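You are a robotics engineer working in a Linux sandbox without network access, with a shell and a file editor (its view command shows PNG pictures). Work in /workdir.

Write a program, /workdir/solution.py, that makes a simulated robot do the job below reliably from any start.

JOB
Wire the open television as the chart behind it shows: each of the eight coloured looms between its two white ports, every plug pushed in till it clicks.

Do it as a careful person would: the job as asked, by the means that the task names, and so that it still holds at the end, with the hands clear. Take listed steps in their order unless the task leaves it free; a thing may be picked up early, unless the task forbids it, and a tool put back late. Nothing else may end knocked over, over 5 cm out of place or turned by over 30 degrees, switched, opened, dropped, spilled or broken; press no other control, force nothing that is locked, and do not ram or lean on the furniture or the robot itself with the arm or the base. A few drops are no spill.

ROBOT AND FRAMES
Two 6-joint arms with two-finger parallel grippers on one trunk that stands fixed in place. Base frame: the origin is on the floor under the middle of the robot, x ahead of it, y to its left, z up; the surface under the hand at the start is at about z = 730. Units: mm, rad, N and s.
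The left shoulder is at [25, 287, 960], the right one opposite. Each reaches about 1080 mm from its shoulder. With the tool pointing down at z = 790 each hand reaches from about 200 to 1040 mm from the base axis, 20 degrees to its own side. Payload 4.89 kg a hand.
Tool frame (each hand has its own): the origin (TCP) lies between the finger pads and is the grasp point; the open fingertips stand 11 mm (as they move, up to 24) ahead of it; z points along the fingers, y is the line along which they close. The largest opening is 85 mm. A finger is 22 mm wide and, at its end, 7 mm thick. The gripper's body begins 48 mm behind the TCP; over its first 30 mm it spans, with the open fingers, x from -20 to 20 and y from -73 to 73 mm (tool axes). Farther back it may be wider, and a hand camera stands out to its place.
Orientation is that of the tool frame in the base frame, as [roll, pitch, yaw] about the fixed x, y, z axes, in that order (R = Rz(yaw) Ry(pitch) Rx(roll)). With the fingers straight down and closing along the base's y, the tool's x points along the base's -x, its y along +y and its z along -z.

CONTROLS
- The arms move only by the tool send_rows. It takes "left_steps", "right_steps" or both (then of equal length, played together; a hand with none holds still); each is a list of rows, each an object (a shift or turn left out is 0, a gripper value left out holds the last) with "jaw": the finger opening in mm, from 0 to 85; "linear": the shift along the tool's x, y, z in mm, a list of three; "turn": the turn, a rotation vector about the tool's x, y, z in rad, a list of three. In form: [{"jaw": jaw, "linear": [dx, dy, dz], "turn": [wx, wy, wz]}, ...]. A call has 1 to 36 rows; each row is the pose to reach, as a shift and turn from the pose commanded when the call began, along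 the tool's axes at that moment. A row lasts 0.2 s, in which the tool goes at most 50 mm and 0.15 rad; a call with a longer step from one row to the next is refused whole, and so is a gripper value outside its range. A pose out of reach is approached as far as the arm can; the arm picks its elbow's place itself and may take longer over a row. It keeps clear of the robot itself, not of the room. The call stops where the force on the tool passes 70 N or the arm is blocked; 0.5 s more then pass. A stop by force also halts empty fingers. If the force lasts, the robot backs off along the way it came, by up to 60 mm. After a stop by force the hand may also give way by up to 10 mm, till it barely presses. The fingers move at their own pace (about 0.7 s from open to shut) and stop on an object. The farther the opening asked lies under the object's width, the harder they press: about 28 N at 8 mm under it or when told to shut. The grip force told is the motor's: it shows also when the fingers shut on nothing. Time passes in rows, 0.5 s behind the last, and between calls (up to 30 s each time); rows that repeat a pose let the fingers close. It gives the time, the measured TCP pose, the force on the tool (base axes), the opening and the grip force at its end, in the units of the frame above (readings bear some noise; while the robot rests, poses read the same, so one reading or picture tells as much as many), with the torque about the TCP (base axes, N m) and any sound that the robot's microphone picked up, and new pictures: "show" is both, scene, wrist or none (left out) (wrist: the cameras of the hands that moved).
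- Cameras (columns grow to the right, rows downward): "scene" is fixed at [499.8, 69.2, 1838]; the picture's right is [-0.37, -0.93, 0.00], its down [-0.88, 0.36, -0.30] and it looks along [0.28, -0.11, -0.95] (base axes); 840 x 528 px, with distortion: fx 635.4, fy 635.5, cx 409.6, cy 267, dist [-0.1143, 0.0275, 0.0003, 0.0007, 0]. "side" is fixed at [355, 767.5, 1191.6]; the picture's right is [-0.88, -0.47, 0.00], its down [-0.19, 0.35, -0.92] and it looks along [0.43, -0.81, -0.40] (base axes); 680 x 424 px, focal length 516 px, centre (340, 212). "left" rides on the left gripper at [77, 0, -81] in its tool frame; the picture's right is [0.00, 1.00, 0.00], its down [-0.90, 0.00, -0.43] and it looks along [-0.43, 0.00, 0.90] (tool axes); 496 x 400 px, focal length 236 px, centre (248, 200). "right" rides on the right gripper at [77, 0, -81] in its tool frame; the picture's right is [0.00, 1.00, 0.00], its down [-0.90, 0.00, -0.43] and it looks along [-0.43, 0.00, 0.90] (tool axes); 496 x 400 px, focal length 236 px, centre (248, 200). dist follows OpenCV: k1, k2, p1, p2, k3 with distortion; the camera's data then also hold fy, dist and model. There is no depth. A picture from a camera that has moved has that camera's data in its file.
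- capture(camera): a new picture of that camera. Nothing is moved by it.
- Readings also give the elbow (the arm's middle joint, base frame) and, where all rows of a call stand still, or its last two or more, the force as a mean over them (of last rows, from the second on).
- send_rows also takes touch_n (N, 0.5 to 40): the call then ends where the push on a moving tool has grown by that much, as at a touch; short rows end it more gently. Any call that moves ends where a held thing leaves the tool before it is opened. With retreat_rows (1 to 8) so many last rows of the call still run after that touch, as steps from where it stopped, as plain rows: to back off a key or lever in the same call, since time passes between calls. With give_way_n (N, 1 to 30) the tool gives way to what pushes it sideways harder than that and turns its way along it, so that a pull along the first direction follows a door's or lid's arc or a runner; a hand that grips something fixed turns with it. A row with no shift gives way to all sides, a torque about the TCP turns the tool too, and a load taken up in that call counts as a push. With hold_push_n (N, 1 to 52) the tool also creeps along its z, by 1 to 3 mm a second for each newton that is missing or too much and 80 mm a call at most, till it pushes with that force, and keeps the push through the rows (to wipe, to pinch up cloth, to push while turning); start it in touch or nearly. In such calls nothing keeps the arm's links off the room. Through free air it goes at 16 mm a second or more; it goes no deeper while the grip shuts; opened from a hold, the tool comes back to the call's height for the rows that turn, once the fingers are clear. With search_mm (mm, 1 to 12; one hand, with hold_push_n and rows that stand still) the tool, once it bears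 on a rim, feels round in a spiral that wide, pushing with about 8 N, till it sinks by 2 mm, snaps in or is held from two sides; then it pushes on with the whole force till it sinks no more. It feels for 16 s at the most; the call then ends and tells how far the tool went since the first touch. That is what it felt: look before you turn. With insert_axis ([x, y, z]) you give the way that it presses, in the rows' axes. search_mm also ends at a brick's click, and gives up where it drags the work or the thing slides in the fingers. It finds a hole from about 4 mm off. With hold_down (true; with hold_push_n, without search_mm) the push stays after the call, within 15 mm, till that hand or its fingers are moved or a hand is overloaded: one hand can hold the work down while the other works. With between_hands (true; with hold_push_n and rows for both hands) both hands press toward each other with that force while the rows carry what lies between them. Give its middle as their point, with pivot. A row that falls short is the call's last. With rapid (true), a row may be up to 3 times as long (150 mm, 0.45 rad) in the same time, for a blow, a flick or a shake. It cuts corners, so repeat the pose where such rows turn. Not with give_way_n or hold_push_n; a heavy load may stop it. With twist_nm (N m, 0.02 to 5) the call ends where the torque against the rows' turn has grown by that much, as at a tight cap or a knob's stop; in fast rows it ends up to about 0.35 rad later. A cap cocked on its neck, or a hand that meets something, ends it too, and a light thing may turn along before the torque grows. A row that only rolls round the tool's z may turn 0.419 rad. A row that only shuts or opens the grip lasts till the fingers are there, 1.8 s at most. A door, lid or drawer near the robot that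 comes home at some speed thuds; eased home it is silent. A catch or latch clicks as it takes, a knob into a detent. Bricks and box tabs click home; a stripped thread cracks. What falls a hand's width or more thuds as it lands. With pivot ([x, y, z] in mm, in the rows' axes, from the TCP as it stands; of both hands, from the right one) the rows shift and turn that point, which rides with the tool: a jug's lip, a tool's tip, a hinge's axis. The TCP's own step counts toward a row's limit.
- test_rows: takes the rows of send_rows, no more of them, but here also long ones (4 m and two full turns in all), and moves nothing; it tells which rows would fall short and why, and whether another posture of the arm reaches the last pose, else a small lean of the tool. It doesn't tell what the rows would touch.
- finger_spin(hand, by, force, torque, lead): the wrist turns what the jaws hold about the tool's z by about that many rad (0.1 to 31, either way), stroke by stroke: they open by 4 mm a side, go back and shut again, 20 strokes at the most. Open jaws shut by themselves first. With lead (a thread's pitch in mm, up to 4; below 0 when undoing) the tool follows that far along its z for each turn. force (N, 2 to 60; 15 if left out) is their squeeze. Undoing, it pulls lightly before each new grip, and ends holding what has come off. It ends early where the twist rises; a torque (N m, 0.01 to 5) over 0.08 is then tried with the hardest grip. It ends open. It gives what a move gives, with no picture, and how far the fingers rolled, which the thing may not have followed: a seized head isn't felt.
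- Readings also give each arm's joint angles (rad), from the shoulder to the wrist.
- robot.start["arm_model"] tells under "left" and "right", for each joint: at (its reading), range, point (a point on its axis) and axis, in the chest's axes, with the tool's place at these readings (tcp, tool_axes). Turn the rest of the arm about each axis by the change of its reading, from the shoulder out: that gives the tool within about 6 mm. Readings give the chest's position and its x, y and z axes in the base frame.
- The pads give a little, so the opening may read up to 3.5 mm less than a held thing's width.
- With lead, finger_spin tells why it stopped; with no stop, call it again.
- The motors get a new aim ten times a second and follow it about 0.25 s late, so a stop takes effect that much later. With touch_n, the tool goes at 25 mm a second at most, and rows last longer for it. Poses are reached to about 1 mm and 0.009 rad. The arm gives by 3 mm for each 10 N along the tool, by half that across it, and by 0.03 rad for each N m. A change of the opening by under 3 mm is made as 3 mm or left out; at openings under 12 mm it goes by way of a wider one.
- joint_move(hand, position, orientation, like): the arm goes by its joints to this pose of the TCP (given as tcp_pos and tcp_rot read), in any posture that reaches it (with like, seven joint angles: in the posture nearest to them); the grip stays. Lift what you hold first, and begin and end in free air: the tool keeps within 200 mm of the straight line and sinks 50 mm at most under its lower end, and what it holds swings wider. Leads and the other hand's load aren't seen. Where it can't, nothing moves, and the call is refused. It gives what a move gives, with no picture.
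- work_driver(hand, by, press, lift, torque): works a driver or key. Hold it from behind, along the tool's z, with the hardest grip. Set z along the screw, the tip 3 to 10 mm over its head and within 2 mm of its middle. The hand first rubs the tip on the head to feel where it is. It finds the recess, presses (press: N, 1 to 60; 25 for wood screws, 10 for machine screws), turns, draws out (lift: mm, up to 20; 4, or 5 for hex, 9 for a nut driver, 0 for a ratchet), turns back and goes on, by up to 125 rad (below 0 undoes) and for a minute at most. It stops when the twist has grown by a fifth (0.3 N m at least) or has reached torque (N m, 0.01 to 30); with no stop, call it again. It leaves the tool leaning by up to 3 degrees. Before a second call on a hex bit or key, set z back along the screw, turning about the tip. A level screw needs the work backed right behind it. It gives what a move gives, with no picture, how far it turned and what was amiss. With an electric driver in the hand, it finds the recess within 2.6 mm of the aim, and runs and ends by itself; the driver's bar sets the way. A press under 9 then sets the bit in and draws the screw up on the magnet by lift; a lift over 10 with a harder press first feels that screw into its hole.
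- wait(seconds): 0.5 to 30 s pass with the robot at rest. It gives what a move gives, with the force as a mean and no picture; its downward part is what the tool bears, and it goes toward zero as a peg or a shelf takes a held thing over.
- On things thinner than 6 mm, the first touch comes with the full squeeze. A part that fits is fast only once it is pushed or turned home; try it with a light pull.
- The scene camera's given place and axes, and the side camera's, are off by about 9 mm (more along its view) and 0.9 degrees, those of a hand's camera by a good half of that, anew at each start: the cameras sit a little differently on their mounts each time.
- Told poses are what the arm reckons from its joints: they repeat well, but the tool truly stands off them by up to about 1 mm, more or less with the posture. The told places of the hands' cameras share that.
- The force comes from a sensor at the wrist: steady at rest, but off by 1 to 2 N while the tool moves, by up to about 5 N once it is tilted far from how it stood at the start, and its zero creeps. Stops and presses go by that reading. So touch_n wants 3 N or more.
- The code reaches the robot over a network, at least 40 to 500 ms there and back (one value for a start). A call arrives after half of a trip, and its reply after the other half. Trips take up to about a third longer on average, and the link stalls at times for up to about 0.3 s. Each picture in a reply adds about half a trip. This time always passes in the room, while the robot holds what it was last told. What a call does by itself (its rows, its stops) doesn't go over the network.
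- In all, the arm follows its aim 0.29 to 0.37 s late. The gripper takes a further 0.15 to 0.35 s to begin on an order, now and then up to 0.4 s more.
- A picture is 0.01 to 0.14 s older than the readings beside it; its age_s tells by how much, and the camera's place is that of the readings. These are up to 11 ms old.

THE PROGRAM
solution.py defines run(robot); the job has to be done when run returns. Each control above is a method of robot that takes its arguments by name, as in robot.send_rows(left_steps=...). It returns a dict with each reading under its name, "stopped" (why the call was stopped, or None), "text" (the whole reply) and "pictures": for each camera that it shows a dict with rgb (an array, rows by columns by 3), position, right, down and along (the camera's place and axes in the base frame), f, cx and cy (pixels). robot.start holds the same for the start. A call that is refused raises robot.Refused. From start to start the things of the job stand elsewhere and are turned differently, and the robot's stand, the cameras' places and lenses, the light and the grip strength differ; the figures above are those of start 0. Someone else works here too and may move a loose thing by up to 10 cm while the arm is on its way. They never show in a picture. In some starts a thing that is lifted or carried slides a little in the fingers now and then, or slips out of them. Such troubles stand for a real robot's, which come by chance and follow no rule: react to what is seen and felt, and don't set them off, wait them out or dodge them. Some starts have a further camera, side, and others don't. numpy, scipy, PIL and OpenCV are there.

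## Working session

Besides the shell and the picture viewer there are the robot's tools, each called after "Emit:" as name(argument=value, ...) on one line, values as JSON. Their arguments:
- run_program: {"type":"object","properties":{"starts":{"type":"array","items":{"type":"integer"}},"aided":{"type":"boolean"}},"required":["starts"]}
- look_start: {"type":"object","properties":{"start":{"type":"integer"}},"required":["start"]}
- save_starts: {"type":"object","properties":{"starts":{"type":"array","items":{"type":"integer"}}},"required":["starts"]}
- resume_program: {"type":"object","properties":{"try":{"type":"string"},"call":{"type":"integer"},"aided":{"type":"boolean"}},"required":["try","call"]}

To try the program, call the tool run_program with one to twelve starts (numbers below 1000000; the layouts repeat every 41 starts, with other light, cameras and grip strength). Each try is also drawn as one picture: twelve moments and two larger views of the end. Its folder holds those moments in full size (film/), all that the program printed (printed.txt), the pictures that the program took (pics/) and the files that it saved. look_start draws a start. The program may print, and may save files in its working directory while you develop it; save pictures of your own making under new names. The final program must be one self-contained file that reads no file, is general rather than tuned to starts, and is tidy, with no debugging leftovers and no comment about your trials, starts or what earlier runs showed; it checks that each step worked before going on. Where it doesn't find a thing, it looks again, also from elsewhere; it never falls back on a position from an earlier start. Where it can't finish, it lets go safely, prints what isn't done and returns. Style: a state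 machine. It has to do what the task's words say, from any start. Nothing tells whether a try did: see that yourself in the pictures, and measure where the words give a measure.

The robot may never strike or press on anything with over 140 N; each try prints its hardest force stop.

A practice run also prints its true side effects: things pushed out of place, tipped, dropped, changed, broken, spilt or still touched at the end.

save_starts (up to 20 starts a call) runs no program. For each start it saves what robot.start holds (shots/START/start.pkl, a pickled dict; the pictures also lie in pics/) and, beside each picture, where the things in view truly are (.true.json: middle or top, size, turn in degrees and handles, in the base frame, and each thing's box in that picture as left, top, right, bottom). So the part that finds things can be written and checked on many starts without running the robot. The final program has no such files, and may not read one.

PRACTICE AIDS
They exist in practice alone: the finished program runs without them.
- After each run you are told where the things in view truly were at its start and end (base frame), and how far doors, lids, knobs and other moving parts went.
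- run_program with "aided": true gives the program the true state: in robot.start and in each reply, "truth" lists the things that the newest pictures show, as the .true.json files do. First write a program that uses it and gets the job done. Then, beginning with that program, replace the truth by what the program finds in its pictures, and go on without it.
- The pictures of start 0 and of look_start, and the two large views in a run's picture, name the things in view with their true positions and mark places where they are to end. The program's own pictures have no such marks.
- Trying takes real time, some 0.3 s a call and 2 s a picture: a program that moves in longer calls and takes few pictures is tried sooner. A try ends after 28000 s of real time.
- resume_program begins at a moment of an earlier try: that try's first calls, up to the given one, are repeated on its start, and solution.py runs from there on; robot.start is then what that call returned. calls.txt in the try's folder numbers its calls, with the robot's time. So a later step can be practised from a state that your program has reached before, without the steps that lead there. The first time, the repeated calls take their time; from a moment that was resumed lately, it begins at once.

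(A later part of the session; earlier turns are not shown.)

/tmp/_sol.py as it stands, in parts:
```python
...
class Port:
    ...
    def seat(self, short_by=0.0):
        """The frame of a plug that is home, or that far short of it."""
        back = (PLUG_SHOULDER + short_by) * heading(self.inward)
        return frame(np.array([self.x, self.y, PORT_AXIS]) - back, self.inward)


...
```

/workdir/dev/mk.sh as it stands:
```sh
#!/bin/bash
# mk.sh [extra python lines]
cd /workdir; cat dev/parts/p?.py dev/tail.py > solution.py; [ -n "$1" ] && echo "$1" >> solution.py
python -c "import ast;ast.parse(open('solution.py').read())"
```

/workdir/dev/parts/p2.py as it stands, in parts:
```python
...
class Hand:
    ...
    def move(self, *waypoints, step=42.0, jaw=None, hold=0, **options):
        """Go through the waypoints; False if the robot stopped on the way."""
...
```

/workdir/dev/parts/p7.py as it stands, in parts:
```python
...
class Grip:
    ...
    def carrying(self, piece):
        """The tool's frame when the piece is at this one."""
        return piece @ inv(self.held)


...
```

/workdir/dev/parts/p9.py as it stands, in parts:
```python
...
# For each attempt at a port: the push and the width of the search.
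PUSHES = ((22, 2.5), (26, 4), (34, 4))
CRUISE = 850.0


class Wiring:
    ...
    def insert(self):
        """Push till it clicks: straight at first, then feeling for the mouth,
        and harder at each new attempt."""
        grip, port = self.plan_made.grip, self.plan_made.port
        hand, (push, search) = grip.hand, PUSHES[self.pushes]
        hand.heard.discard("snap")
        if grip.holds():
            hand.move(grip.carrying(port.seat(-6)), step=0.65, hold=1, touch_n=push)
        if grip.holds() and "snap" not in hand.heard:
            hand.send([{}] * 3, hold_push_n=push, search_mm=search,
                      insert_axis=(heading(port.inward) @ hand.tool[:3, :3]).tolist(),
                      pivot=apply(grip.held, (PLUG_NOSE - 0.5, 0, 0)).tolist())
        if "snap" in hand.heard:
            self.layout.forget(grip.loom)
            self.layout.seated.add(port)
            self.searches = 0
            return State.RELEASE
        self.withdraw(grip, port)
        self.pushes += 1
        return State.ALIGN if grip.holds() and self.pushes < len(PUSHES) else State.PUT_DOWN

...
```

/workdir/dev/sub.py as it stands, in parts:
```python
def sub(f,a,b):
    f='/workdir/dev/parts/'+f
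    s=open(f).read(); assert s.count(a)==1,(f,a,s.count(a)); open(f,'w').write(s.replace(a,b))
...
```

```bash
cd /workdir/dev; grep -il "refused" ../runs/*/printed.txt ../runs/*/log.txt | head; cat sub.py; cp -r parts parts_v4; python - <<'E'
from sub import *
sub('p9.py','''hand.move(grip.carrying(port.seat(-6)), step=0.65, hold=1, touch_n=push)''','''hand.move(grip.carrying(port.seat(-GIVE * push)), step=0.7, hold=1, touch_n=push)''')
sub('p9.py','''PUSHES = ((22, 2.5), (26, 4), (34, 4))
''','''PUSHES = ((22, 2.5), (26, 4), (34, 4))
GIVE = 0.42  # of the arm, in mm for each N
''')
E
cat parts/p3.py parts/p4.py
```

```text
def sub(f,a,b):
    f='/workdir/dev/parts/'+f
    s=open(f).read(); assert s.count(a)==1,(f,a,s.count(a)); open(f,'w').write(s.replace(a,b))
def between(f,a,b,new):
    f='/workdir/dev/parts/'+f
    s=open(f).read(); i=s.index(a); j=s.index(b,i) if b else len(s); open(f,'w').write(s[:i]+new+s[j:])
# ---------------------------------------------------- fitting edge models

RISING, FALLING, ANY, OUTLINE = range(4)


class Edges:
    """Points along the edges of a model.  Each has its edge's direction, the
    direction across it, and the kind of change that is expected that way."""

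    def __init__(self):
        self.parts = []

    def add(self, start, end, across, kind, facing=UP, spacing=2.0):
        """The edge shows to a camera on the side that it is facing."""
        start, end = np.asarray(start, float), np.asarray(end, float)
        length = norm(end - start)
        for share in np.linspace(0, 1, max(2, int(length / spacing) + 1)):
            self.parts.append((start + share * (end - start),
                               (end - start) / length, across, facing, kind))

    def close(self):
        columns = [np.array(column) for column in zip(*self.parts)]
        self.points, self.along, self.across, self.facing, self.kind = columns
        return self


@dataclass
class Matches:
    """Model points, and the lines in a picture on which they should lie."""
    view: View
    points: np.ndarray
    normals: np.ndarray
    targets: np.ndarray
    sought: int

    def misses(self, model_to_camera):
        pixels = self.view.pixels(apply(model_to_camera, self.points))
        return np.sum((pixels - self.targets) * self.normals, axis=1)

    def share_met(self, model_to_camera, tolerance=0.8):
        met = np.abs(self.misses(model_to_camera)) < tolerance
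        return met.sum() / max(self.sought, 1)


def match_edges(view, edges, visible, model_to_camera, reach, likeness=None):
    """Seek each visible edge point up to reach pixels across its edge."""
    def pixels(points):
        return view.pixels(apply(model_to_camera, points))

    spots = pixels(edges.points)
    along = pixels(edges.points + 0.1 * edges.along) - spots
    along /= norm(along, axis=1, keepdims=True) + 1e-9
    normals = along[:, ::-1] * (1, -1)
    across = pixels(edges.points + 0.1 * edges.across) - spots
    normals *= np.sign(np.sum(normals * across, axis=1, keepdims=True))
    points, kind = edges.points[visible], edges.kind[visible, None]
    spots, along, normals = spots[visible], along[visible], normals[visible]
    if not visible.any():
        return Matches(view, points, normals, spots, 0)

    offsets = np.arange(-reach - 1, reach + 1.01, 0.25)
    lines = spots[:, None] + offsets[:, None] * normals[:, None]
    profile = np.mean([sample(view.rgb, lines + side * along[:, None])
                       for side in (-1, 0, 1)], axis=0)
    change, offsets = profile[:, 4:] - profile[:, :-4], offsets[2:-2]
    brighter = change @ (0.3, 0.5, 0.2)
    strength = np.select([kind == RISING, kind == FALLING],
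                         [brighter, -brighter], norm(change, axis=2) / 1.5)
    merit = strength * np.exp(-0.5 * (offsets / reach) ** 2)
    if likeness is not None:
        lines, step = lines[:, 2:-2], 1.5 * normals[:, None]
        inside, outside = (sample(likeness, lines + side * step)
                           for side in (1, -1))
        merit *= np.where(kind == OUTLINE, np.maximum(inside - outside, 0), 1)
    peak = np.zeros(strength.shape, bool)
    peak[:, 1:-1] = ((strength[:, 1:-1] >= strength[:, :-2])
                     & (strength[:, 1:-1] > strength[:, 2:]))
    merit = np.where(peak, merit, 0)
    best = merit.argmax(axis=1)[:, None]
    height = np.take_along_axis(strength, best, axis=1)
    weight = (np.maximum(strength - 0.6 * height, 0)
              * (np.abs(offsets - offsets[best]) < 1.3))
    offset = (weight * offsets).sum(axis=1) / (weight.sum(axis=1) + 1e-9)
    found = merit.max(axis=1) > 5
    targets = spots + offset[:, None] * normals
    return Matches(view, points[found], normals[found], targets[found],
                   len(points))


def solve_step(misses, slack, scale, guess=None):
    """The nudge that best meets the edges; slack is its expected size."""
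    slack = np.asarray(slack, float)
    step = 0 * slack if guess is None else guess
    for _ in range(4):
        now = misses(step)
        slopes = np.transpose([(misses(step + 1e-3 * change) - now) / 1e-3
                               for change in np.diag(slack)])
        weight = 1 / (scale ** 2 + now ** 2) / (1 + (now / 3 / scale) ** 2)
        normal = slopes.T @ (slopes * weight[:, None]) + np.eye(len(slack))
        pull = slopes.T @ (weight * now) + step / slack
        step = step - slack * np.linalg.solve(normal, pull)
    return step


# ------------------------------------------------ finding the television

def television_edges():
    edges = Edges()
    for name, (x0, x1, y0, y1) in BOARDS.items():
        if name.startswith("SPK"):
            continue
        for start, end, inward in (((x0, y0 + 4), (x0, y1 - 4), AWAY),
                                   ((x1, y0 + 4), (x1, y1 - 4), TOWARD),
                                   ((x0 + 4, y0), (x1 - 4, y0), LEFTWARD),
                                   ((x0 + 4, y1), (x1 - 4, y1), RIGHTWARD)):
            if start[0] < 100:
                edges.add((*start, BOARD), (*end, BOARD), heading(inward), ANY,
                          heading(inward) + 0.02 * UP, spacing=6)
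    for loom in LOOMS:
        for port in loom.ports:
            add_port_edges(edges, port, loom.width)
    return edges.close()


def add_port_edges(edges, port, width):
    place = frame((port.x, port.y, BOARD), port.inward)
    inward, left = place[:3, 0], place[:3, 1]
    mouth, half, top = width / 2 - 0.75, width / 2 + 1.27, PORT_TOP - BOARD

    def add(start, end, across, kind, facing):
        edges.add(apply(place, start), apply(place, end), across, kind, facing)

    open_side = -inward - 0.4 * UP
    add((0, 1 - mouth, 1.85), (0, mouth - 1, 1.85), UP, FALLING, open_side)
    add((0, 1 - mouth, 9.7), (0, mouth - 1, 9.7), -UP, FALLING, open_side)
    add((0.94, 2 - half, top), (0.94, half - 2, top), inward, RISING,
        inward - 0.3 * UP)
    for side in (-1, 1):
        add((0, side * mouth, 3.3), (0, side * mouth, 8.2), -side * left,
            FALLING, open_side)
    if port.name == "LIGHT":
        return
    back = PORT_DEPTH - 0.94
    add((back, 2 - half, top), (back, half - 2, top), -inward, RISING,
        -inward - 0.6 * UP)
    for side in (-1, 1):
        y = side * (half - 0.94)
        add((2, y, top), (PORT_DEPTH - 2, y, top), -side * left, RISING,
            -side * left - 0.6 * UP)


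TELEVISION = television_edges()


def chroma(rgb):
    logs = np.log(rgb + 4.0)
    return logs[..., :2] - logs[..., 1:]


def find_boards(view, area, yaws):
    """The place of the orange and green boards within an area, as a frame,
    and the share of their faces that was seen there."""
    cell = 2.5
    xs, ys = np.arange(*area[:2], cell), np.arange(*area[2:], cell)
    x, y = np.meshgrid(xs, ys, indexing="ij")
    points = np.dstack([x, y, np.full_like(x, BOARD)])
    red, green = np.moveaxis(chroma(view.read(view.rgb, points)), -1, 0)
    free = view.shows(points)
    seen = {("POWER", "SWITCH"): free & (red > 0.15) & (green > 0.35),
            ("MAIN", "PANEL"): free & (red < -0.3) & (green > 0.15)}
    rows, columns = 64, 96
    x, y = np.mgrid[-rows:rows + 1, -columns:columns + 1] * cell
    best = (-np.inf, None)
    for yaw in yaws:
        u = x * np.cos(yaw) + y * np.sin(yaw)
        v = y * np.cos(yaw) - x * np.sin(yaw)
        score = faces = 0
        for names, image in seen.items():
            face = np.any([within(BOARDS[name], u, v) for name in names], 0)
            pattern = np.where(face, 1.0, -within(CASE, u, v).astype(float))
            score += cv2.matchTemplate(np.float32(image), np.float32(pattern),
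                                       cv2.TM_CCORR)
            faces += face.sum()
        i, j = np.unravel_index(score.argmax(), score.shape)
        if score[i, j] / faces > best[0]:
            best = (score[i, j] / faces,
                    frame((xs[i + rows], ys[j + columns], 0), yaw))
    return best[::-1]


def match_television(view, reach, farthest=380.0):
    camera = view.camera
    sight = camera[:3, 3] - TELEVISION.points
    visible = ((np.sum(sight * TELEVISION.facing, axis=1) > 0)
               & (norm(sight, axis=1) < farthest)
               & view.shows(TELEVISION.points))
    return match_edges(view, TELEVISION, visible, inv(camera), reach)


def register(view, slack, reaches, farthest=380.0):
    """Correct a view's pose so that the television's edges fit it."""
    for reach in reaches:
        matches = match_television(view, reach, farthest)
        view.correction = np.eye(4)
        tool, mount = view.tool, view.hand.mount
        view.correction = nudge(solve_step(
            lambda step: matches.misses(inv(tool @ nudge(step) @ mount)),
            slack, scale=reach / 3))
    return matches


def register_widely(view):
    """Register a view whose pose may be two centimetres off.  Gives the
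    matches and the share of the edges that they meet."""
    across = range(-21, 22, 7)
    best = (None, -1.0)
    for shift in sorted(itertools.product(across, across, (0, -9, 9)), key=norm):
        view.correction = frame(shift)
        matches = register(view, [10] * 3 + [0.02] * 3, (6, 4, 3, 2, 1.5))
        share = matches.share_met(inv(view.camera))
        if share > best[1]:
            best = (matches, share)
        if share > 0.75:
            break
    view.correction = np.eye(4)
    return best


def solve_mounts(hands, start, sightings):
    """Solve for the cameras' mounts and the television's place at once."""
    def adopt(step):
        for index, hand in enumerate(hands):
            hand.base_to_tv = frame(step[:3], step[3]) @ start
            hand.mount = hand.told_mount @ nudge(step[4 + 6 * index:][:6])

    def misses(step):
        adopt(step)
        return np.concatenate([seen.misses(inv(seen.view.camera)) for seen in sightings])

    for seen in sightings:
        seen.view.correction = np.eye(4)
    slack = [15, 15, 0.01, 0.04] + ([6] * 3 + [0.012] * 3) * len(hands)
    step = None
    for scale in (20, 5, 2, 0.7):
        step = solve_step(misses, slack, scale, step)
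    adopt(step)


def calibrate(hands, views):
    """Fit the cameras to views of the television, the clearest views first.
    Gives the share of the edges that are met, for the poorer camera."""
    start = hands[0].base_to_tv
    for kept in (3, 4):
        sightings = []
        for hand in hands:
            found = [register_widely(view) for view in views if view.hand is hand]
            sightings += [seen for seen, _ in sorted(found, key=lambda pair: -pair[1])[:kept]]
        solve_mounts(hands, start, sightings)
    for _ in range(2):
        solve_mounts(hands, start, [register(view, [3] * 3 + [0.01] * 3, (3, 2, 1.5, 1.5))
                                    for view in views])
    return min(np.mean([match_television(view, 1.5).share_met(inv(view.camera))
                        for view in views if view.hand is hand]) for hand in hands)


def balance_white(hand, views):
    """Scale the camera's channels so that the steel pan is grey and the
    white board has a set brightness."""
    def colour(area, height):
        x, y = np.mgrid[area[0]:area[1]:3.0, area[2]:area[3]:3.0]
        points = np.dstack([x, y, np.full_like(x, height)])
        return np.median(np.vstack([view.read(view.rgb, points)[view.shows(points)]
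                                    for view in views]), axis=0)

    grey = colour((-80, -10, -190, 190), PAN)
    white = colour((-125, -110, 12, 68), BOARD)
    hand.gain = np.float32(200 / grey / np.mean(white / grey))


# ------------------------------------------------------- seeing the looms

HIDDEN, ON_BENCH, ON_PAN = range(3)
NO_LOOM, UNSEEN = -1, -2
SHEENS = (0, 45)
COARSEST_SCALE = 0.7


def floor_image(view):
    """For each pixel, whether it shows the bench, the pan or neither."""
    image = np.full(view.clear.shape, HIDDEN, np.uint8)
    to_camera = inv(view.camera)

    def paint(corners, value):
        view.paint(image, apply(to_camera, corners), value)

    paint(box_corners(BENCH_AREA[:2], BENCH_AREA[2:], (BENCH,)), ON_BENCH)
    chart = box_corners((0, 20), (-CHART_HALF, CHART_HALF), (BENCH, CHART_TOP))
    chart[:, 0] += CHART_FOOT + CHART_SLOPE * (chart[:, 2] - BENCH)
    paint(chart, HIDDEN)
    paint(box_corners(CASE[:2], CASE[2:], (BENCH, PAN)), HIDDEN)
    paint(box_corners(PAN_AREA[:2], PAN_AREA[2:], (PAN,)), ON_PAN)
    for (x0, x1, y0, y1), foot, top in SOLIDS:
        paint(box_corners((x0 - 1, x1 + 1), (y0 - 1, y1 + 1), (foot, top)), HIDDEN)
    image[view.clear == 0] = HIDDEN
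    return image


def floor_colour(rgb, floor):
    """The colour that the bare floor would have at each pixel."""
    result = np.full_like(rgb, 100)
    tint = chroma(rgb)
    shown = [kind for kind in (ON_BENCH, ON_PAN) if np.sum(floor == kind) > 300]
    for kind in sorted(shown, key=lambda kind: -np.sum(floor == kind)):
        area = floor == kind
        bare = area & (norm(tint - np.median(tint[area], axis=0), axis=2) < 0.13)
        weighted = np.dstack([rgb * bare[..., None], bare]).astype(np.float32)
        spread = (cv2.GaussianBlur(weighted, (0, 0), 6)
                  + 0.02 * cv2.blur(weighted, (91, 91))
                  + 1e-4 * weighted.mean(axis=(0, 1)))
        colour = spread[..., :3] / (spread[..., 3:] + 1e-9)
        fresh = area | (result == 100).all(axis=2)
        result[fresh] = colour[fresh]
    return result


def shade_image(ground, floor):
    """How much of the usual light falls on the floor at each pixel."""
    light, shade = ground.sum(axis=2), np.ones(floor.shape, np.float32)
    for area in (floor == ON_BENCH, floor == ON_PAN):
        if area.any():
            shade[area] = np.clip(light[area] / np.median(light[area]) / 0.8, 0.45, 1)
    return shade[..., None]


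class Colours:
    """A view taken apart: each pixel as a blend of one loom and the floor."""

    def __init__(self, view):
        self.view, self.floor = view, floor_image(view)
        rows, columns = np.indices(self.floor.shape)
        self.spots = view.locate(columns, rows, PLUG_HALF
                                 + np.where(self.floor == ON_BENCH, BENCH, PAN))
        self.scale = view.scale(self.spots)
        rgb = cv2.GaussianBlur(view.rgb, (0, 0), 0.7) * view.hand.gain
        ground = floor_colour(rgb, self.floor)
        shade = shade_image(ground, self.floor)
        rgb, ground = rgb / shade, ground / shade

        def extended(colour):
            """A fourth channel asks that the shares add up to about one."""
            return np.concatenate([colour, np.full_like(colour[..., :1], 22)], -1)

        def dot(a, b):
            return np.einsum("...i,...i", a, b)

        rgb, ground = extended(rgb), extended(ground)
        gg, gp, pp = dot(ground, ground), dot(ground, rgb), dot(rgb, rgb)
        shares, misfits = [], []
        for loom, sheen in itertools.product(LOOMS, SHEENS):
            colour = extended(np.float32(loom.colour) + sheen)
            cc, cg, cp = colour @ colour, ground @ colour, rgb @ colour
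            bare = np.maximum((cc * gp - cg * cp) / (cc * gg - cg * cg), 0)
            own = np.maximum((cp - bare * cg) / cc, 0)
            share = own / (own + bare + 1e-6)
            misfit = np.sqrt(np.maximum(pp - own * cp - bare * gp, 0))
            shares.append(share)
            misfits.append(np.where(share > (0.7 if sheen else 0), misfit, np.inf))
        shares, misfits = (np.reshape(stack, (len(LOOMS), len(SHEENS), *gg.shape))
                           for stack in (shares, misfits))
        shares = np.where(misfits[:, 0] <= misfits[:, 1], shares[:, 0], shares[:, 1])
        misfits = misfits.min(axis=1)
        plain = np.sqrt(np.maximum(pp - gp * gp / gg, 0))
        coloured = (plain > 9) & (rgb[..., :3].max(axis=2) > 34)
        fits = coloured & (misfits < np.minimum(misfits.min(axis=0) + 5,
                                                0.7 * plain))
        self.shares = np.float32(shares * fits)
        best = misfits.argmin(axis=0)
        share = np.take_along_axis(self.shares, best[None], axis=0)[0]
        self.labels = np.where(share > 0.35, best, NO_LOOM)

    def likeness(self, loom):
        return self.shares[LOOMS.index(loom)]
```

View /workdir/start0/pics/000_scene.png

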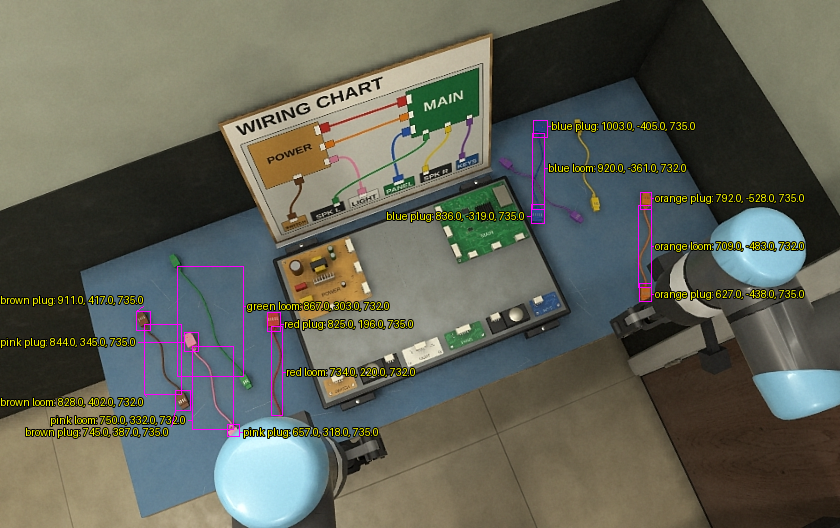

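```bash
cd /workdir/dev; ./mk.sh "STOP = lambda w, state: _N['t']>2600"
```

```text
(no output)
```

Emit:
run_program(starts=[53,72,57,63,24,26,27,28,30,32,34,36], aided=true)

```text
start 53: the program ran to its end; ended at 1048 s after 449 calls; force stops 0; side effects: none; picture: runs/018_start53/film.png
truly, at the start (base frame, mm): red loom middle [913.0, 119.0, 732.0]; red plug middle [825.0, 86.0, 735.0], turned 110.0 degrees; red plug middle [1001.0, 152.0, 735.0], turned -70.0 degrees; orange loom middle [835.0, -571.0, 732.0]; orange plug middle [742.0, -555.0, 735.0], turned 81.0 degrees; orange plug middle [928.0, -586.0, 735.0], turned -99.0 degrees; pink loom middle [800.0, 164.0, 733.0]; pink plug middle [709.0, 139.0, 735.0], turned 105.0 degrees; pink plug middle [891.0, 189.0, 735.0], turned -75.0 degrees; brown loom middle [911.0, 239.0, 733.0]; brown plug middle [839.0, 196.0, 738.0], turned 121.0 degrees; brown plug middle [982.0, 284.0, 735.0], turned -57.0 degrees; blue loom middle [887.0, -452.0, 732.0]; blue plug middle [796.0, -430.0, 735.0], turned 77.0 degrees; blue plug middle [979.0, -473.0, 735.0], turned -103.0 degrees; green loom middle [833.0, 200.0, 732.0]
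truly, at the end (base frame, mm): red loom middle [953.0, -155.0, 767.0]; red plug middle [941.0, -234.0, 773.0], turned 180.0 degrees; red plug middle [941.0, -86.0, 774.0], turned 1.0 degrees; orange loom middle [914.0, -154.0, 766.0]; orange plug middle [903.0, -234.0, 773.0], turned 180.0 degrees; orange plug middle [899.0, -86.0, 773.0], turned 0.0 degrees; pink loom middle [824.0, -134.0, 766.0]; pink plug middle [859.0, -86.0, 773.0], turned 0.0 degrees; pink plug middle [743.0, -125.0, 773.0], turned 89.0 degrees; brown loom middle [791.0, 8.0, 768.0]; brown plug middle [837.0, -15.0, 774.0], turned -90.0 degrees; brown plug middle [743.0, 22.0, 773.0], turned 91.0 degrees; blue loom middle [817.0, -185.0, 768.0]; blue plug middle [743.0, -202.0, 773.0], turned 90.0 degrees; blue plug middle [865.0, -234.0, 774.0], turned 180.0 degrees; green loom middle [794.0, -166.0, 767.0]
seated 16 sim 1048s real 1105s cpu 77s 83:INSERT>ALIGN(brown) 275:INSPECT>SURVEY(red) 288:shift(red) 343:INSERT>ALIGN(red)

start 72: the program ran to its end; ended at 1309 s after 552 calls; force stops 0; side effects: none; picture: runs/018_start72/film.png
truly, at the start (base frame, mm): red loom middle [928.0, 298.0, 733.0]; red plug middle [884.0, 381.0, 735.0], turned 25.0 degrees; red plug middle [976.0, 217.0, 735.0], turned -146.0 degrees; orange loom middle [913.0, -422.0, 732.0]; orange plug middle [820.0, -414.0, 735.0], turned 85.0 degrees; orange plug middle [1007.0, -430.0, 735.0], turned -95.0 degrees; pink loom middle [809.0, 228.0, 734.0]; pink plug middle [732.0, 283.0, 735.0], turned 53.0 degrees; pink plug middle [888.0, 177.0, 735.0], turned -122.0 degrees; brown loom middle [841.0, 335.0, 732.0]; brown plug middle [765.0, 297.0, 735.0], turned 117.0 degrees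; brown plug middle [916.0, 374.0, 735.0], turned -63.0 degrees; blue loom middle [949.0, -343.0, 732.0]; blue plug middle [862.0, -307.0, 735.0], turned 71.0 degrees; blue plug middle [1033.0, -385.0, 735.0], turned -120.0 degrees; green loom middle [795.0, 237.0, 732.0]
truly, at the end (base frame, mm): red loom middle [955.0, -54.0, 766.0]; red plug middle [941.0, 14.0, 774.0], turned 0.0 degrees; red plug middle [941.0, -134.0, 774.0], turned 180.0 degrees; orange loom middle [915.0, -54.0, 767.0]; orange plug middle [903.0, -134.0, 773.0], turned 180.0 degrees; orange plug middle [899.0, 14.0, 773.0], turned 0.0 degrees; pink loom middle [824.0, -31.0, 767.0]; pink plug middle [743.0, -25.0, 774.0], turned 89.0 degrees; pink plug middle [859.0, 14.0, 773.0], turned 0.0 degrees; brown loom middle [794.0, 122.0, 766.0]; brown plug middle [743.0, 122.0, 773.0], turned 90.0 degrees; brown plug middle [837.0, 85.0, 773.0], turned -90.0 degrees; blue loom middle [817.0, -85.0, 767.0]; blue plug middle [743.0, -102.0, 773.0], turned 90.0 degrees; blue plug middle [865.0, -134.0, 774.0], turned 180.0 degrees; green loom middle [786.0, -72.0, 765.0]
seated 16 sim 1309s real 1373s cpu 97s 57:INSERT>PUT_DOWN(pink) 127:shift(purple) 167:shift(purple) 199:shift(red) 256:PLAN>SURVEY(brown) 263:PLAN>SURVEY(brown) 392:shift(red) 507:INSERT>ALIGN(blue)

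start 57: the program ran to its end; ended at 1069 s after 438 calls; force stops 0; side effects: none; picture: runs/018_start57/film.png
truly, at the start (base frame, mm): red loom middle [895.0, 192.0, 732.0]; red plug middle [803.0, 211.0, 735.0], turned 79.0 degrees; red plug middle [988.0, 173.0, 735.0], turned -101.0 degrees; orange loom middle [788.0, -340.0, 733.0]; orange plug middle [698.0, -369.0, 735.0], turned 109.0 degrees; orange plug middle [877.0, -310.0, 735.0], turned -71.0 degrees; pink loom middle [757.0, 259.0, 734.0]; pink plug middle [671.0, 219.0, 735.0], turned 113.0 degrees; pink plug middle [841.0, 301.0, 735.0], turned -63.0 degrees; brown loom middle [761.0, 382.0, 732.0]; brown plug middle [681.0, 408.0, 735.0], turned 72.0 degrees; brown plug middle [842.0, 356.0, 735.0], turned -108.0 degrees; blue loom middle [907.0, -342.0, 734.0]; blue plug middle [816.0, -366.0, 735.0], turned 106.0 degrees; blue plug middle [998.0, -319.0, 735.0], turned -75.0 degrees; green loom middle [806.0, 274.0, 732.0]
truly, at the end (base frame, mm): red loom middle [905.0, -54.0, 766.0]; red plug middle [891.0, 14.0, 773.0], turned 0.0 degrees; red plug middle [891.0, -134.0, 773.0], turned 180.0 degrees; orange loom middle [864.0, -54.0, 767.0]; orange plug middle [853.0, -134.0, 774.0], turned 179.0 degrees; orange plug middle [849.0, 14.0, 774.0], turned 0.0 degrees; pink loom middle [774.0, -33.0, 766.0]; pink plug middle [809.0, 14.0, 773.0], turned 1.0 degrees; pink plug middle [693.0, -25.0, 773.0], turned 89.0 degrees; brown loom middle [739.0, 105.0, 768.0]; brown plug middle [693.0, 122.0, 773.0], turned 91.0 degrees; brown plug middle [787.0, 85.0, 773.0], turned -90.0 degrees; blue loom middle [767.0, -85.0, 767.0]; blue plug middle [815.0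, -134.0, 773.0], turned 180.0 degrees; blue plug middle [693.0, -102.0, 773.0], turned 90.0 degrees; green loom middle [741.0, -68.0, 767.0]
seated 16 sim 1069s real 1149s cpu 80s 278:INSERT>PUT_DOWN(purple) 360:shift(brown)

start 63: the program ran to its end; ended at 1005 s after 406 calls; force stops 0; side effects: none; picture: runs/018_start63/film.png
truly, at the start (base frame, mm): red loom middle [887.0, 237.0, 733.0]; red plug middle [793.0, 242.0, 737.0], turned 87.0 degrees; red plug middle [981.0, 231.0, 735.0], turned -93.0 degrees; orange loom middle [848.0, -390.0, 732.0]; orange plug middle [760.0, -423.0, 735.0], turned 110.0 degrees; orange plug middle [938.0, -359.0, 735.0], turned -73.0 degrees; pink loom middle [868.0, 299.0, 732.0]; pink plug middle [774.0, 305.0, 735.0], turned 87.0 degrees; pink plug middle [962.0, 294.0, 735.0], turned -93.0 degrees; brown loom middle [825.0, 365.0, 732.0]; brown plug middle [741.0, 349.0, 735.0], turned 101.0 degrees; brown plug middle [908.0, 380.0, 735.0], turned -79.0 degrees; blue loom middle [732.0, -386.0, 732.0]; blue plug middle [640.0, -406.0, 735.0], turned 102.0 degrees; blue plug middle [824.0, -366.0, 735.0], turned -78.0 degrees; green loom middle [857.0, 224.0, 732.0]
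truly, at the end (base frame, mm): red loom middle [905.0, -55.0, 767.0]; red plug middle [891.0, 14.0, 774.0], turned 2.0 degrees; red plug middle [891.0, -134.0, 773.0], turned 180.0 degrees; orange loom middle [864.0, -54.0, 767.0]; orange plug middle [849.0, 14.0, 774.0], turned 0.0 degrees; orange plug middle [853.0, -134.0, 774.0], turned 180.0 degrees; pink loom middle [775.0, -31.0, 767.0]; pink plug middle [693.0, -25.0, 773.0], turned 90.0 degrees; pink plug middle [809.0, 14.0, 773.0], turned 1.0 degrees; brown loom middle [745.0, 123.0, 767.0]; brown plug middle [693.0, 122.0, 773.0], turned 90.0 degrees; brown plug middle [787.0, 85.0, 773.0], turned -90.0 degrees; blue loom middle [767.0, -85.0, 767.0]; blue plug middle [815.0, -134.0, 774.0], turned 180.0 degrees; blue plug middle [693.0, -102.0, 773.0], turned 90.0 degrees; green loom middle [740.0, -69.0, 765.0]
seated 16 sim 1005s real 1046s cpu 81s

start 24: the program ran to its end; ended at 1051 s after 411 calls; force stops 0; side effects: none; picture: runs/018_start24/film.png
truly, at the start (base frame, mm): red loom middle [906.0, 235.0, 732.0]; red plug middle [819.0, 200.0, 735.0], turned 111.0 degrees; red plug middle [994.0, 268.0, 735.0], turned -69.0 degrees; orange loom middle [777.0, -390.0, 732.0]; orange plug middle [686.0, -412.0, 735.0], turned 104.0 degrees; orange plug middle [869.0, -368.0, 735.0], turned -76.0 degrees; pink loom middle [805.0, 303.0, 732.0]; pink plug middle [711.0, 303.0, 735.0], turned 90.0 degrees; pink plug middle [899.0, 304.0, 735.0], turned -90.0 degrees; brown loom middle [744.0, 399.0, 732.0]; brown plug middle [673.0, 354.0, 735.0], turned 122.0 degrees; brown plug middle [816.0, 445.0, 735.0], turned -58.0 degrees; blue loom middle [855.0,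 -350.0, 737.0]; blue plug middle [762.0, -334.0, 735.0], turned 81.0 degrees; blue plug middle [948.0, -364.0, 735.0], turned -99.0 degrees; green loom middle [770.0, 272.0, 732.0]
truly, at the end (base frame, mm): red loom middle [905.0, -54.0, 766.0]; red plug middle [891.0, 14.0, 773.0], turned 0.0 degrees; red plug middle [891.0, -134.0, 774.0], turned 180.0 degrees; orange loom middle [864.0, -54.0, 767.0]; orange plug middle [853.0, -134.0, 774.0], turned 180.0 degrees; orange plug middle [849.0, 14.0, 774.0], turned 0.0 degrees; pink loom middle [775.0, -31.0, 767.0]; pink plug middle [693.0, -25.0, 773.0], turned 90.0 degrees; pink plug middle [809.0, 14.0, 773.0], turned 0.0 degrees; brown loom middle [745.0, 123.0, 767.0]; brown plug middle [693.0, 122.0, 774.0], turned 90.0 degrees; brown plug middle [787.0, 85.0, 773.0], turned -90.0 degrees; blue loom middle [767.0, -85.0, 768.0]; blue plug middle [693.0, -102.0, 773.0], turned 90.0 degrees; blue plug middle [815.0, -134.0, 773.0], turned 180.0 degrees; green loom middle [741.0, -67.0, 765.0]
seated 16 sim 1051s real 1098s cpu 73s 189:INSERT>ALIGN(yellow)

start 26: the program ran to its end; ended at 1375 s after 478 calls; force stops 0; side effects: none; picture: runs/018_start26/film.png
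truly, at the start (base frame, mm): red loom middle [824.0, 192.0, 732.0]; red plug middle [730.0, 188.0, 735.0], turned 92.0 degrees; red plug middle [918.0, 196.0, 735.0], turned -88.0 degrees; orange loom middle [801.0, -427.0, 732.0]; orange plug middle [715.0, -390.0, 735.0], turned 67.0 degrees; orange plug middle [888.0, -463.0, 735.0], turned -113.0 degrees; pink loom middle [949.0, 313.0, 733.0]; pink plug middle [855.0, 313.0, 737.0], turned 90.0 degrees; pink plug middle [1043.0, 315.0, 735.0], turned -88.0 degrees; brown loom middle [926.0, 375.0, 732.0]; brown plug middle [844.0, 396.0, 735.0], turned 76.0 degrees; brown plug middle [1008.0, 355.0, 735.0], turned -104.0 degrees; blue loom middle [968.0, -355.0, 732.0]; blue plug middle [874.0, -357.0, 735.0], turned 91.0 degrees; blue plug middle [1062.0, -353.0, 735.0], turned -89.0 degrees; green loom middle [854.0, 308.0, 732.0]
truly, at the end (base frame, mm): red loom middle [960.0, -55.0, 766.0]; red plug middle [941.0, -134.0, 774.0], turned 179.0 degrees; red plug middle [941.0, 14.0, 773.0], turned -1.0 degrees; orange loom middle [914.0, -54.0, 767.0]; orange plug middle [899.0, 14.0, 774.0], turned 0.0 degrees; orange plug middle [903.0, -134.0, 774.0], turned 180.0 degrees; pink loom middle [824.0, -33.0, 766.0]; pink plug middle [859.0, 14.0, 773.0], turned 0.0 degrees; pink plug middle [743.0, -25.0, 773.0], turned 90.0 degrees; brown loom middle [789.0, 105.0, 768.0]; brown plug middle [743.0, 122.0, 773.0], turned 90.0 degrees; brown plug middle [837.0, 85.0, 773.0], turned -90.0 degrees; blue loom middle [817.0, -85.0, 767.0]; blue plug middle [865.0, -134.0, 773.0], turned 180.0 degrees; blue plug middle [743.0, -102.0, 773.0], turned 90.0 degrees; green loom middle [789.0, -68.0, 769.0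]
seated 16 sim 1375s real 1331s cpu 90s 210:shift(brown) 289:shift(red) 337:shift(red) 352:shift(red)

start 27: the program ran to its end; ended at 1205 s after 430 calls; force stops 0; side effects: none; picture: runs/018_start27/film.png
truly, at the start (base frame, mm): red loom middle [743.0, 195.0, 732.0]; red plug middle [649.0, 199.0, 735.0], turned 87.0 degrees; red plug middle [837.0, 188.0, 735.0], turned -93.0 degrees; orange loom middle [893.0, -364.0, 732.0]; orange plug middle [812.0, -316.0, 735.0], turned 61.0 degrees; orange plug middle [973.0, -414.0, 735.0], turned -123.0 degrees; pink loom middle [916.0, 263.0, 732.0]; pink plug middle [836.0, 214.0, 735.0], turned 122.0 degrees; pink plug middle [999.0, 308.0, 735.0], turned -65.0 degrees; brown loom middle [844.0, 376.0, 732.0]; brown plug middle [760.0, 375.0, 735.0], turned 91.0 degrees; brown plug middle [929.0, 377.0, 735.0], turned -89.0 degrees; blue loom middle [850.0, -310.0, 732.0]; blue plug middle [756.0, -306.0, 735.0], turned 88.0 degrees; blue plug middle [944.0, -313.0, 735.0], turned -92.0 degrees; green loom middle [765.0, 271.0, 733.0]
truly, at the end (base frame, mm): red loom middle [905.0, -54.0, 766.0]; red plug middle [891.0, 14.0, 773.0], turned 0.0 degrees; red plug middle [891.0, -134.0, 773.0], turned 180.0 degrees; orange loom middle [863.0, -54.0, 767.0]; orange plug middle [849.0, 14.0, 773.0], turned 0.0 degrees; orange plug middle [853.0, -134.0, 774.0], turned 180.0 degrees; pink loom middle [775.0, -30.0, 767.0]; pink plug middle [809.0, 14.0, 773.0], turned 0.0 degrees; pink plug middle [693.0, -25.0, 774.0], turned 90.0 degrees; brown loom middle [745.0, 123.0, 767.0]; brown plug middle [693.0, 122.0, 774.0], turned 90.0 degrees; brown plug middle [787.0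, 85.0, 773.0], turned -90.0 degrees; blue loom middle [767.0, -85.0, 766.0]; blue plug middle [815.0, -134.0, 773.0], turned 180.0 degrees; blue plug middle [693.0, -102.0, 773.0], turned 90.0 degrees; green loom middle [738.0, -69.0, 766.0]
seated 16 sim 1205s real 1192s cpu 81s 102:INSERT>ALIGN(purple) 364:shift(blue)

start 28: the program ran to its end; ended at 1024 s after 419 calls; force stops 0; side effects: none; picture: runs/018_start28/film.png
truly, at the start (base frame, mm): red loom middle [786.0, 104.0, 732.0]; red plug middle [694.0, 122.0, 735.0], turned 79.0 degrees; red plug middle [879.0, 86.0, 735.0], turned -101.0 degrees; orange loom middle [845.0, -579.0, 732.0]; orange plug middle [753.0, -562.0, 735.0], turned 80.0 degrees; orange plug middle [938.0, -596.0, 735.0], turned -100.0 degrees; pink loom middle [790.0, 185.0, 734.0]; pink plug middle [719.0, 247.0, 735.0], turned 50.0 degrees; pink plug middle [858.0, 121.0, 735.0], turned -134.0 degrees; brown loom middle [932.0, 292.0, 732.0]; brown plug middle [847.0, 293.0, 735.0], turned 89.0 degrees; brown plug middle [1016.0, 290.0, 735.0], turned -91.0 degrees; blue loom middle [807.0, -430.0, 732.0]; blue plug middle [715.0, -453.0, 735.0], turned 104.0 degrees; blue plug middle [898.0, -407.0, 735.0], turned -76.0 degrees; green loom middle [853.0, 177.0, 732.0]
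truly, at the end (base frame, mm): red loom middle [905.0, -154.0, 767.0]; red plug middle [891.0, -86.0, 773.0], turned 0.0 degrees; red plug middle [891.0, -234.0, 773.0], turned 180.0 degrees; orange loom middle [864.0, -154.0, 767.0]; orange plug middle [853.0, -234.0, 774.0], turned 180.0 degrees; orange plug middle [849.0, -86.0, 773.0], turned 0.0 degrees; pink loom middle [774.0, -133.0, 766.0]; pink plug middle [809.0, -86.0, 773.0], turned 0.0 degrees; pink plug middle [693.0, -125.0, 773.0], turned 89.0 degrees; brown loom middle [739.0, 4.0, 768.0]; brown plug middle [693.0, 22.0, 773.0], turned 90.0 degrees; brown plug middle [787.0, -15.0, 773.0], turned -90.0 degrees; blue loom middle [767.0, -185.0, 768.0]; blue plug middle [815.0, -234.0, 774.0], turned 180.0 degrees; blue plug middle [693.0, -202.0, 773.0], turned 90.0 degrees; green loom middle [741.0, -168.0, 767.0]
seated 16 sim 1024s real 1051s cpu 70s 208:shift(brown)

start 30: the program ran to its end; ended at 1124 s after 448 calls; force stops 0; side effects: none; picture: runs/018_start30/film.png
truly, at the start (base frame, mm): red loom middle [856.0, 139.0, 732.0]; red plug middle [762.0, 144.0, 735.0], turned 87.0 degrees; red plug middle [950.0, 135.0, 735.0], turned -93.0 degrees; orange loom middle [916.0, -499.0, 732.0]; orange plug middle [826.0, -529.0, 735.0], turned 109.0 degrees; orange plug middle [1005.0, -469.0, 735.0], turned -71.0 degrees; pink loom middle [763.0, 188.0, 732.0]; pink plug middle [669.0, 186.0, 735.0], turned 91.0 degrees; pink plug middle [857.0, 190.0, 735.0], turned -89.0 degrees; brown loom middle [824.0, 374.0, 732.0]; brown plug middle [739.0, 370.0, 735.0], turned 93.0 degrees; brown plug middle [908.0, 378.0, 735.0], turned -87.0 degrees; blue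 loom middle [902.0, -407.0, 732.0]; blue plug middle [810.0, -386.0, 735.0], turned 77.0 degrees; blue plug middle [994.0, -428.0, 735.0], turned -103.0 degrees; green loom middle [880.0, 235.0, 732.0]
truly, at the end (base frame, mm): red loom middle [948.0, -107.0, 767.0]; red plug middle [941.0, -184.0, 774.0], turned -180.0 degrees; red plug middle [941.0, -36.0, 774.0], turned 0.0 degrees; orange loom middle [914.0, -104.0, 767.0]; orange plug middle [903.0, -184.0, 774.0], turned 180.0 degrees; orange plug middle [899.0, -36.0, 773.0], turned 0.0 degrees; pink loom middle [825.0, -81.0, 767.0]; pink plug middle [743.0, -75.0, 773.0], turned 89.0 degrees; pink plug middle [859.0, -36.0, 773.0], turned 0.0 degrees; brown loom middle [795.0, 73.0, 767.0]; brown plug middle [743.0, 72.0, 773.0], turned 90.0 degrees; brown plug middle [837.0, 35.0, 773.0], turned -90.0 degrees; blue loom middle [817.0, -135.0, 767.0]; blue plug middle [865.0, -184.0, 773.0], turned 180.0 degrees; blue plug middle [743.0, -152.0, 773.0], turned 90.0 degrees; green loom middle [790.0, -118.0, 766.0]
seated 16 sim 1124s real 1157s cpu 85s 155:PLAN>SURVEY(brown) 284:shift(red) 387:INSPECT>SURVEY(blue)

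start 32: the program ran to its end; ended at 976 s after 410 calls; force stops 0; side effects: none; picture: runs/018_start32/film.png
truly, at the start (base frame, mm): red loom middle [902.0, 199.0, 732.0]; red plug middle [808.0, 204.0, 735.0], turned 87.0 degrees; red plug middle [996.0, 193.0, 735.0], turned -93.0 degrees; orange loom middle [888.0, -478.0, 732.0]; orange plug middle [796.0, -459.0, 735.0], turned 79.0 degrees; orange plug middle [981.0, -496.0, 735.0], turned -101.0 degrees; pink loom middle [909.0, 299.0, 732.0]; pink plug middle [825.0, 343.0, 735.0], turned 63.0 degrees; pink plug middle [992.0, 256.0, 735.0], turned -117.0 degrees; brown loom middle [930.0, 365.0, 732.0]; brown plug middle [859.0, 410.0, 735.0], turned 57.0 degrees; brown plug middle [1001.0, 319.0, 735.0], turned -123.0 degrees; blue loom middle [736.0, -351.0, 732.0]; blue plug middle [644.0, -371.0, 735.0], turned 102.0 degrees; blue plug middle [828.0, -331.0, 735.0], turned -78.0 degrees; green loom middle [780.0, 312.0, 732.0]
truly, at the end (base frame, mm): red loom middle [905.0, -54.0, 766.0]; red plug middle [891.0, 14.0, 773.0], turned 0.0 degrees; red plug middle [891.0, -134.0, 773.0], turned 180.0 degrees; orange loom middle [863.0, -54.0, 767.0]; orange plug middle [853.0, -134.0, 774.0], turned 180.0 degrees; orange plug middle [849.0, 14.0, 774.0], turned 0.0 degrees; pink loom middle [775.0, -31.0, 767.0]; pink plug middle [693.0, -25.0, 773.0], turned 90.0 degrees; pink plug middle [809.0, 14.0, 773.0], turned 0.0 degrees; brown loom middle [745.0, 123.0, 767.0]; brown plug middle [787.0, 85.0, 773.0], turned -90.0 degrees; brown plug middle [693.0, 122.0, 774.0], turned 90.0 degrees; blue loom middle [767.0, -85.0, 767.0]; blue plug middle [815.0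, -134.0, 774.0], turned 180.0 degrees; blue plug middle [693.0, -102.0, 773.0], turned 90.0 degrees; green loom middle [740.0, -68.0, 765.0]
seated 16 sim 976s real 1042s cpu 70s 101:INSERT>ALIGN(purple)

start 34: the program ran to its end; ended at 986 s after 410 calls; force stops 0; side effects: none; picture: runs/018_start34/film.png
truly, at the start (base frame, mm): red loom middle [836.0, 207.0, 732.0]; red plug middle [745.0, 232.0, 735.0], turned 75.0 degrees; red plug middle [926.0, 180.0, 735.0], turned -106.0 degrees; orange loom middle [866.0, -441.0, 732.0]; orange plug middle [772.0, -442.0, 735.0], turned 91.0 degrees; orange plug middle [960.0, -439.0, 735.0], turned -89.0 degrees; pink loom middle [917.0, 310.0, 732.0]; pink plug middle [823.0, 299.0, 735.0], turned 97.0 degrees; pink plug middle [1010.0, 321.0, 735.0], turned -83.0 degrees; brown loom middle [871.0, 361.0, 732.0]; brown plug middle [788.0, 349.0, 735.0], turned 98.0 degrees; brown plug middle [955.0, 373.0, 735.0], turned -82.0 degrees; blue loom middle [782.0, -340.0, 732.0]; blue plug middle [694.0, -373.0, 735.0], turned 110.0 degrees; blue plug middle [870.0, -307.0, 735.0], turned -70.0 degrees; green loom middle [833.0, 242.0, 732.0]
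truly, at the end (base frame, mm): red loom middle [905.0, -54.0, 766.0]; red plug middle [891.0, 14.0, 773.0], turned 0.0 degrees; red plug middle [891.0, -134.0, 774.0], turned 180.0 degrees; orange loom middle [863.0, -54.0, 766.0]; orange plug middle [853.0, -134.0, 773.0], turned -179.0 degrees; orange plug middle [849.0, 14.0, 773.0], turned 0.0 degrees; pink loom middle [775.0, -31.0, 768.0]; pink plug middle [693.0, -25.0, 773.0], turned 90.0 degrees; pink plug middle [809.0, 14.0, 773.0], turned 0.0 degrees; brown loom middle [745.0, 123.0, 767.0]; brown plug middle [693.0, 122.0, 774.0], turned 90.0 degrees; brown plug middle [787.0, 85.0, 773.0], turned -90.0 degrees; blue loom middle [767.0, -85.0, 767.0]; blue plug middle [815.0, -134.0, 773.0], turned 180.0 degrees; blue plug middle [693.0, -102.0, 773.0], turned 90.0 degrees; green loom middle [742.0, -67.0, 765.0]
seated 16 sim 986s real 1064s cpu 74s 190:INSERT>ALIGN(yellow)

start 36: the program ran to its end; ended at 1054 s after 437 calls; force stops 0; side effects: none; picture: runs/018_start36/film.png
truly, at the start (base frame, mm): red loom middle [720.0, 177.0, 732.0]; red plug middle [626.0, 170.0, 735.0], turned 94.0 degrees; red plug middle [814.0, 183.0, 735.0], turned -86.0 degrees; orange loom middle [762.0, -475.0, 732.0]; orange plug middle [669.0, -491.0, 735.0], turned 100.0 degrees; orange plug middle [855.0, -459.0, 735.0], turned -80.0 degrees; pink loom middle [868.0, 336.0, 732.0]; pink plug middle [774.0, 330.0, 735.0], turned 94.0 degrees; pink plug middle [962.0, 343.0, 735.0], turned -86.0 degrees; brown loom middle [699.0, 404.0, 732.0]; brown plug middle [619.0, 433.0, 735.0], turned 70.0 degrees; brown plug middle [778.0, 376.0, 735.0], turned -110.0 degrees; blue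 loom middle [790.0, -318.0, 732.0]; blue plug middle [696.0, -324.0, 735.0], turned 94.0 degrees; blue plug middle [884.0, -312.0, 735.0], turned -86.0 degrees; green loom middle [801.0, 302.0, 732.0]
truly, at the end (base frame, mm): red loom middle [904.0, -54.0, 767.0]; red plug middle [891.0, -134.0, 773.0], turned 180.0 degrees; red plug middle [891.0, 14.0, 773.0], turned 0.0 degrees; orange loom middle [864.0, -54.0, 767.0]; orange plug middle [849.0, 14.0, 773.0], turned 0.0 degrees; orange plug middle [853.0, -134.0, 774.0], turned 180.0 degrees; pink loom middle [775.0, -31.0, 767.0]; pink plug middle [693.0, -25.0, 773.0], turned 90.0 degrees; pink plug middle [809.0, 14.0, 773.0], turned 0.0 degrees; brown loom middle [745.0, 123.0, 767.0]; brown plug middle [787.0, 85.0, 773.0], turned -90.0 degrees; brown plug middle [693.0, 122.0, 774.0], turned 90.0 degrees; blue loom middle [767.0, -85.0, 766.0]; blue plug middle [815.0, -134.0, 773.0], turned 179.0 degrees; blue plug middle [693.0, -102.0, 773.0], turned 90.0 degrees; green loom middle [742.0, -68.0, 765.0]
seated 16 sim 1054s real 1110s cpu 86s 115:shift(purple) 284:shift(red)
```

```bash
cd /workdir/dev; ls ../runs/018_start72 | grep -v "\.pk" ; ls ../runs/018_start72/film; python ins2.py 18; for s in 53 72 57 63 24 26 27 28 30 32 34 36; do echo -n "$s: "; grep " out " ../runs/018_start$s/log.txt | awk '{printf "%s ", $NF}'; echo; done
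```

```text
calls.txt
film
film.png
log.txt
pics
printed.txt
solution.py
00_0s.png
01_39s.png
02_88s.png
03_141s.png
04_218s.png
05_310s.png
06_439s.png
07_606s.png
08_835s.png
09_990s.png
10_1162s.png
11_1309s.png
Counter({(0, 'straight'): 160, (0, 'search'): 25, (0, 'fail'): 9, (1, 'straight'): 6, (1, 'search'): 1})
True 160 [ 8.7  0.   0.2  4.9  0.2 -0.2] [0.5 0.5 0.5 6.6 1.4 1.3] [ 0  0  0  0  0  0  0 12 91 54  3  0  0  0]
False 34 [ 3.3 -0.1  0.2  2.  -0.1 -0.1] [1.9 0.5 0.4 0.9 1.  1.1] [ 1 10 10  3  1  4  4  1  0  0  0  0  0  0]
53: 0.05 -0.16 0.11 -0.25 0.39 -0.31 0.12 0.04 0.41 -0.78 0.24 -0.35 -0.53 -0.36 -0.0 -0.32 
72: 0.21 -0.46 -0.01 -0.03 0.19 -0.57 0.18 0.04 0.45 -0.99 0.14 -0.45 0.01 -0.45 0.07 -0.36 
57: 0.5 -0.21 -0.07 0.04 0.35 -0.24 -0.03 0.29 0.06 -0.3 -0.29 -0.32 -0.39 -0.11 -0.09 -0.35 
63: 0.3 0.03 0.15 0.12 0.04 0.02 0.31 0.15 -0.26 -0.46 0.27 0.11 -0.14 0.13 -0.32 -0.03 
24: -0.18 -0.04 0.15 -0.01 -0.44 0.44 0.35 -0.29 -0.25 0.01 0.24 -0.42 -0.84 -0.47 -0.03 -0.53 
26: 0.16 -0.1 -0.09 -0.06 0.19 -0.15 0.14 -0.1 0.06 -0.56 0.35 -0.43 -0.6 -0.34 -0.02 -0.42 
27: 0.37 -0.34 -0.06 -0.09 0.47 -0.11 0.36 -0.18 0.2 -0.72 -0.23 0.4 -1.03 0.35 0.39 0.58 
28: 0.31 -0.26 0.06 -0.39 0.24 -0.3 -0.05 -0.17 0.59 -0.83 0.36 -0.74 0.27 -0.51 0.05 -0.64 
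30: 0.4 -0.13 -0.03 -0.11 0.4 0.16 0.1 -0.02 0.45 -0.81 -0.23 -0.12 -0.56 -0.07 -0.07 -0.17 
32: 0.17 -0.28 -0.11 -0.2 0.12 0.24 -0.15 0.28 0.43 -0.73 -0.3 0.27 -0.72 -0.17 -0.12 -0.13 
34: 0.3 -0.21 0.02 0.16 0.21 0.04 0.01 -0.33 -0.27 -0.36 0.4 -0.39 -0.52 0.01 -0.03 -0.38 
36: 1.15 -0.94 -0.08 -0.15 0.22 -1.17 0.27 -0.27 0.52 -1.08 0.38 -0.38 -0.97 -0.41 0.08 -0.33 
```

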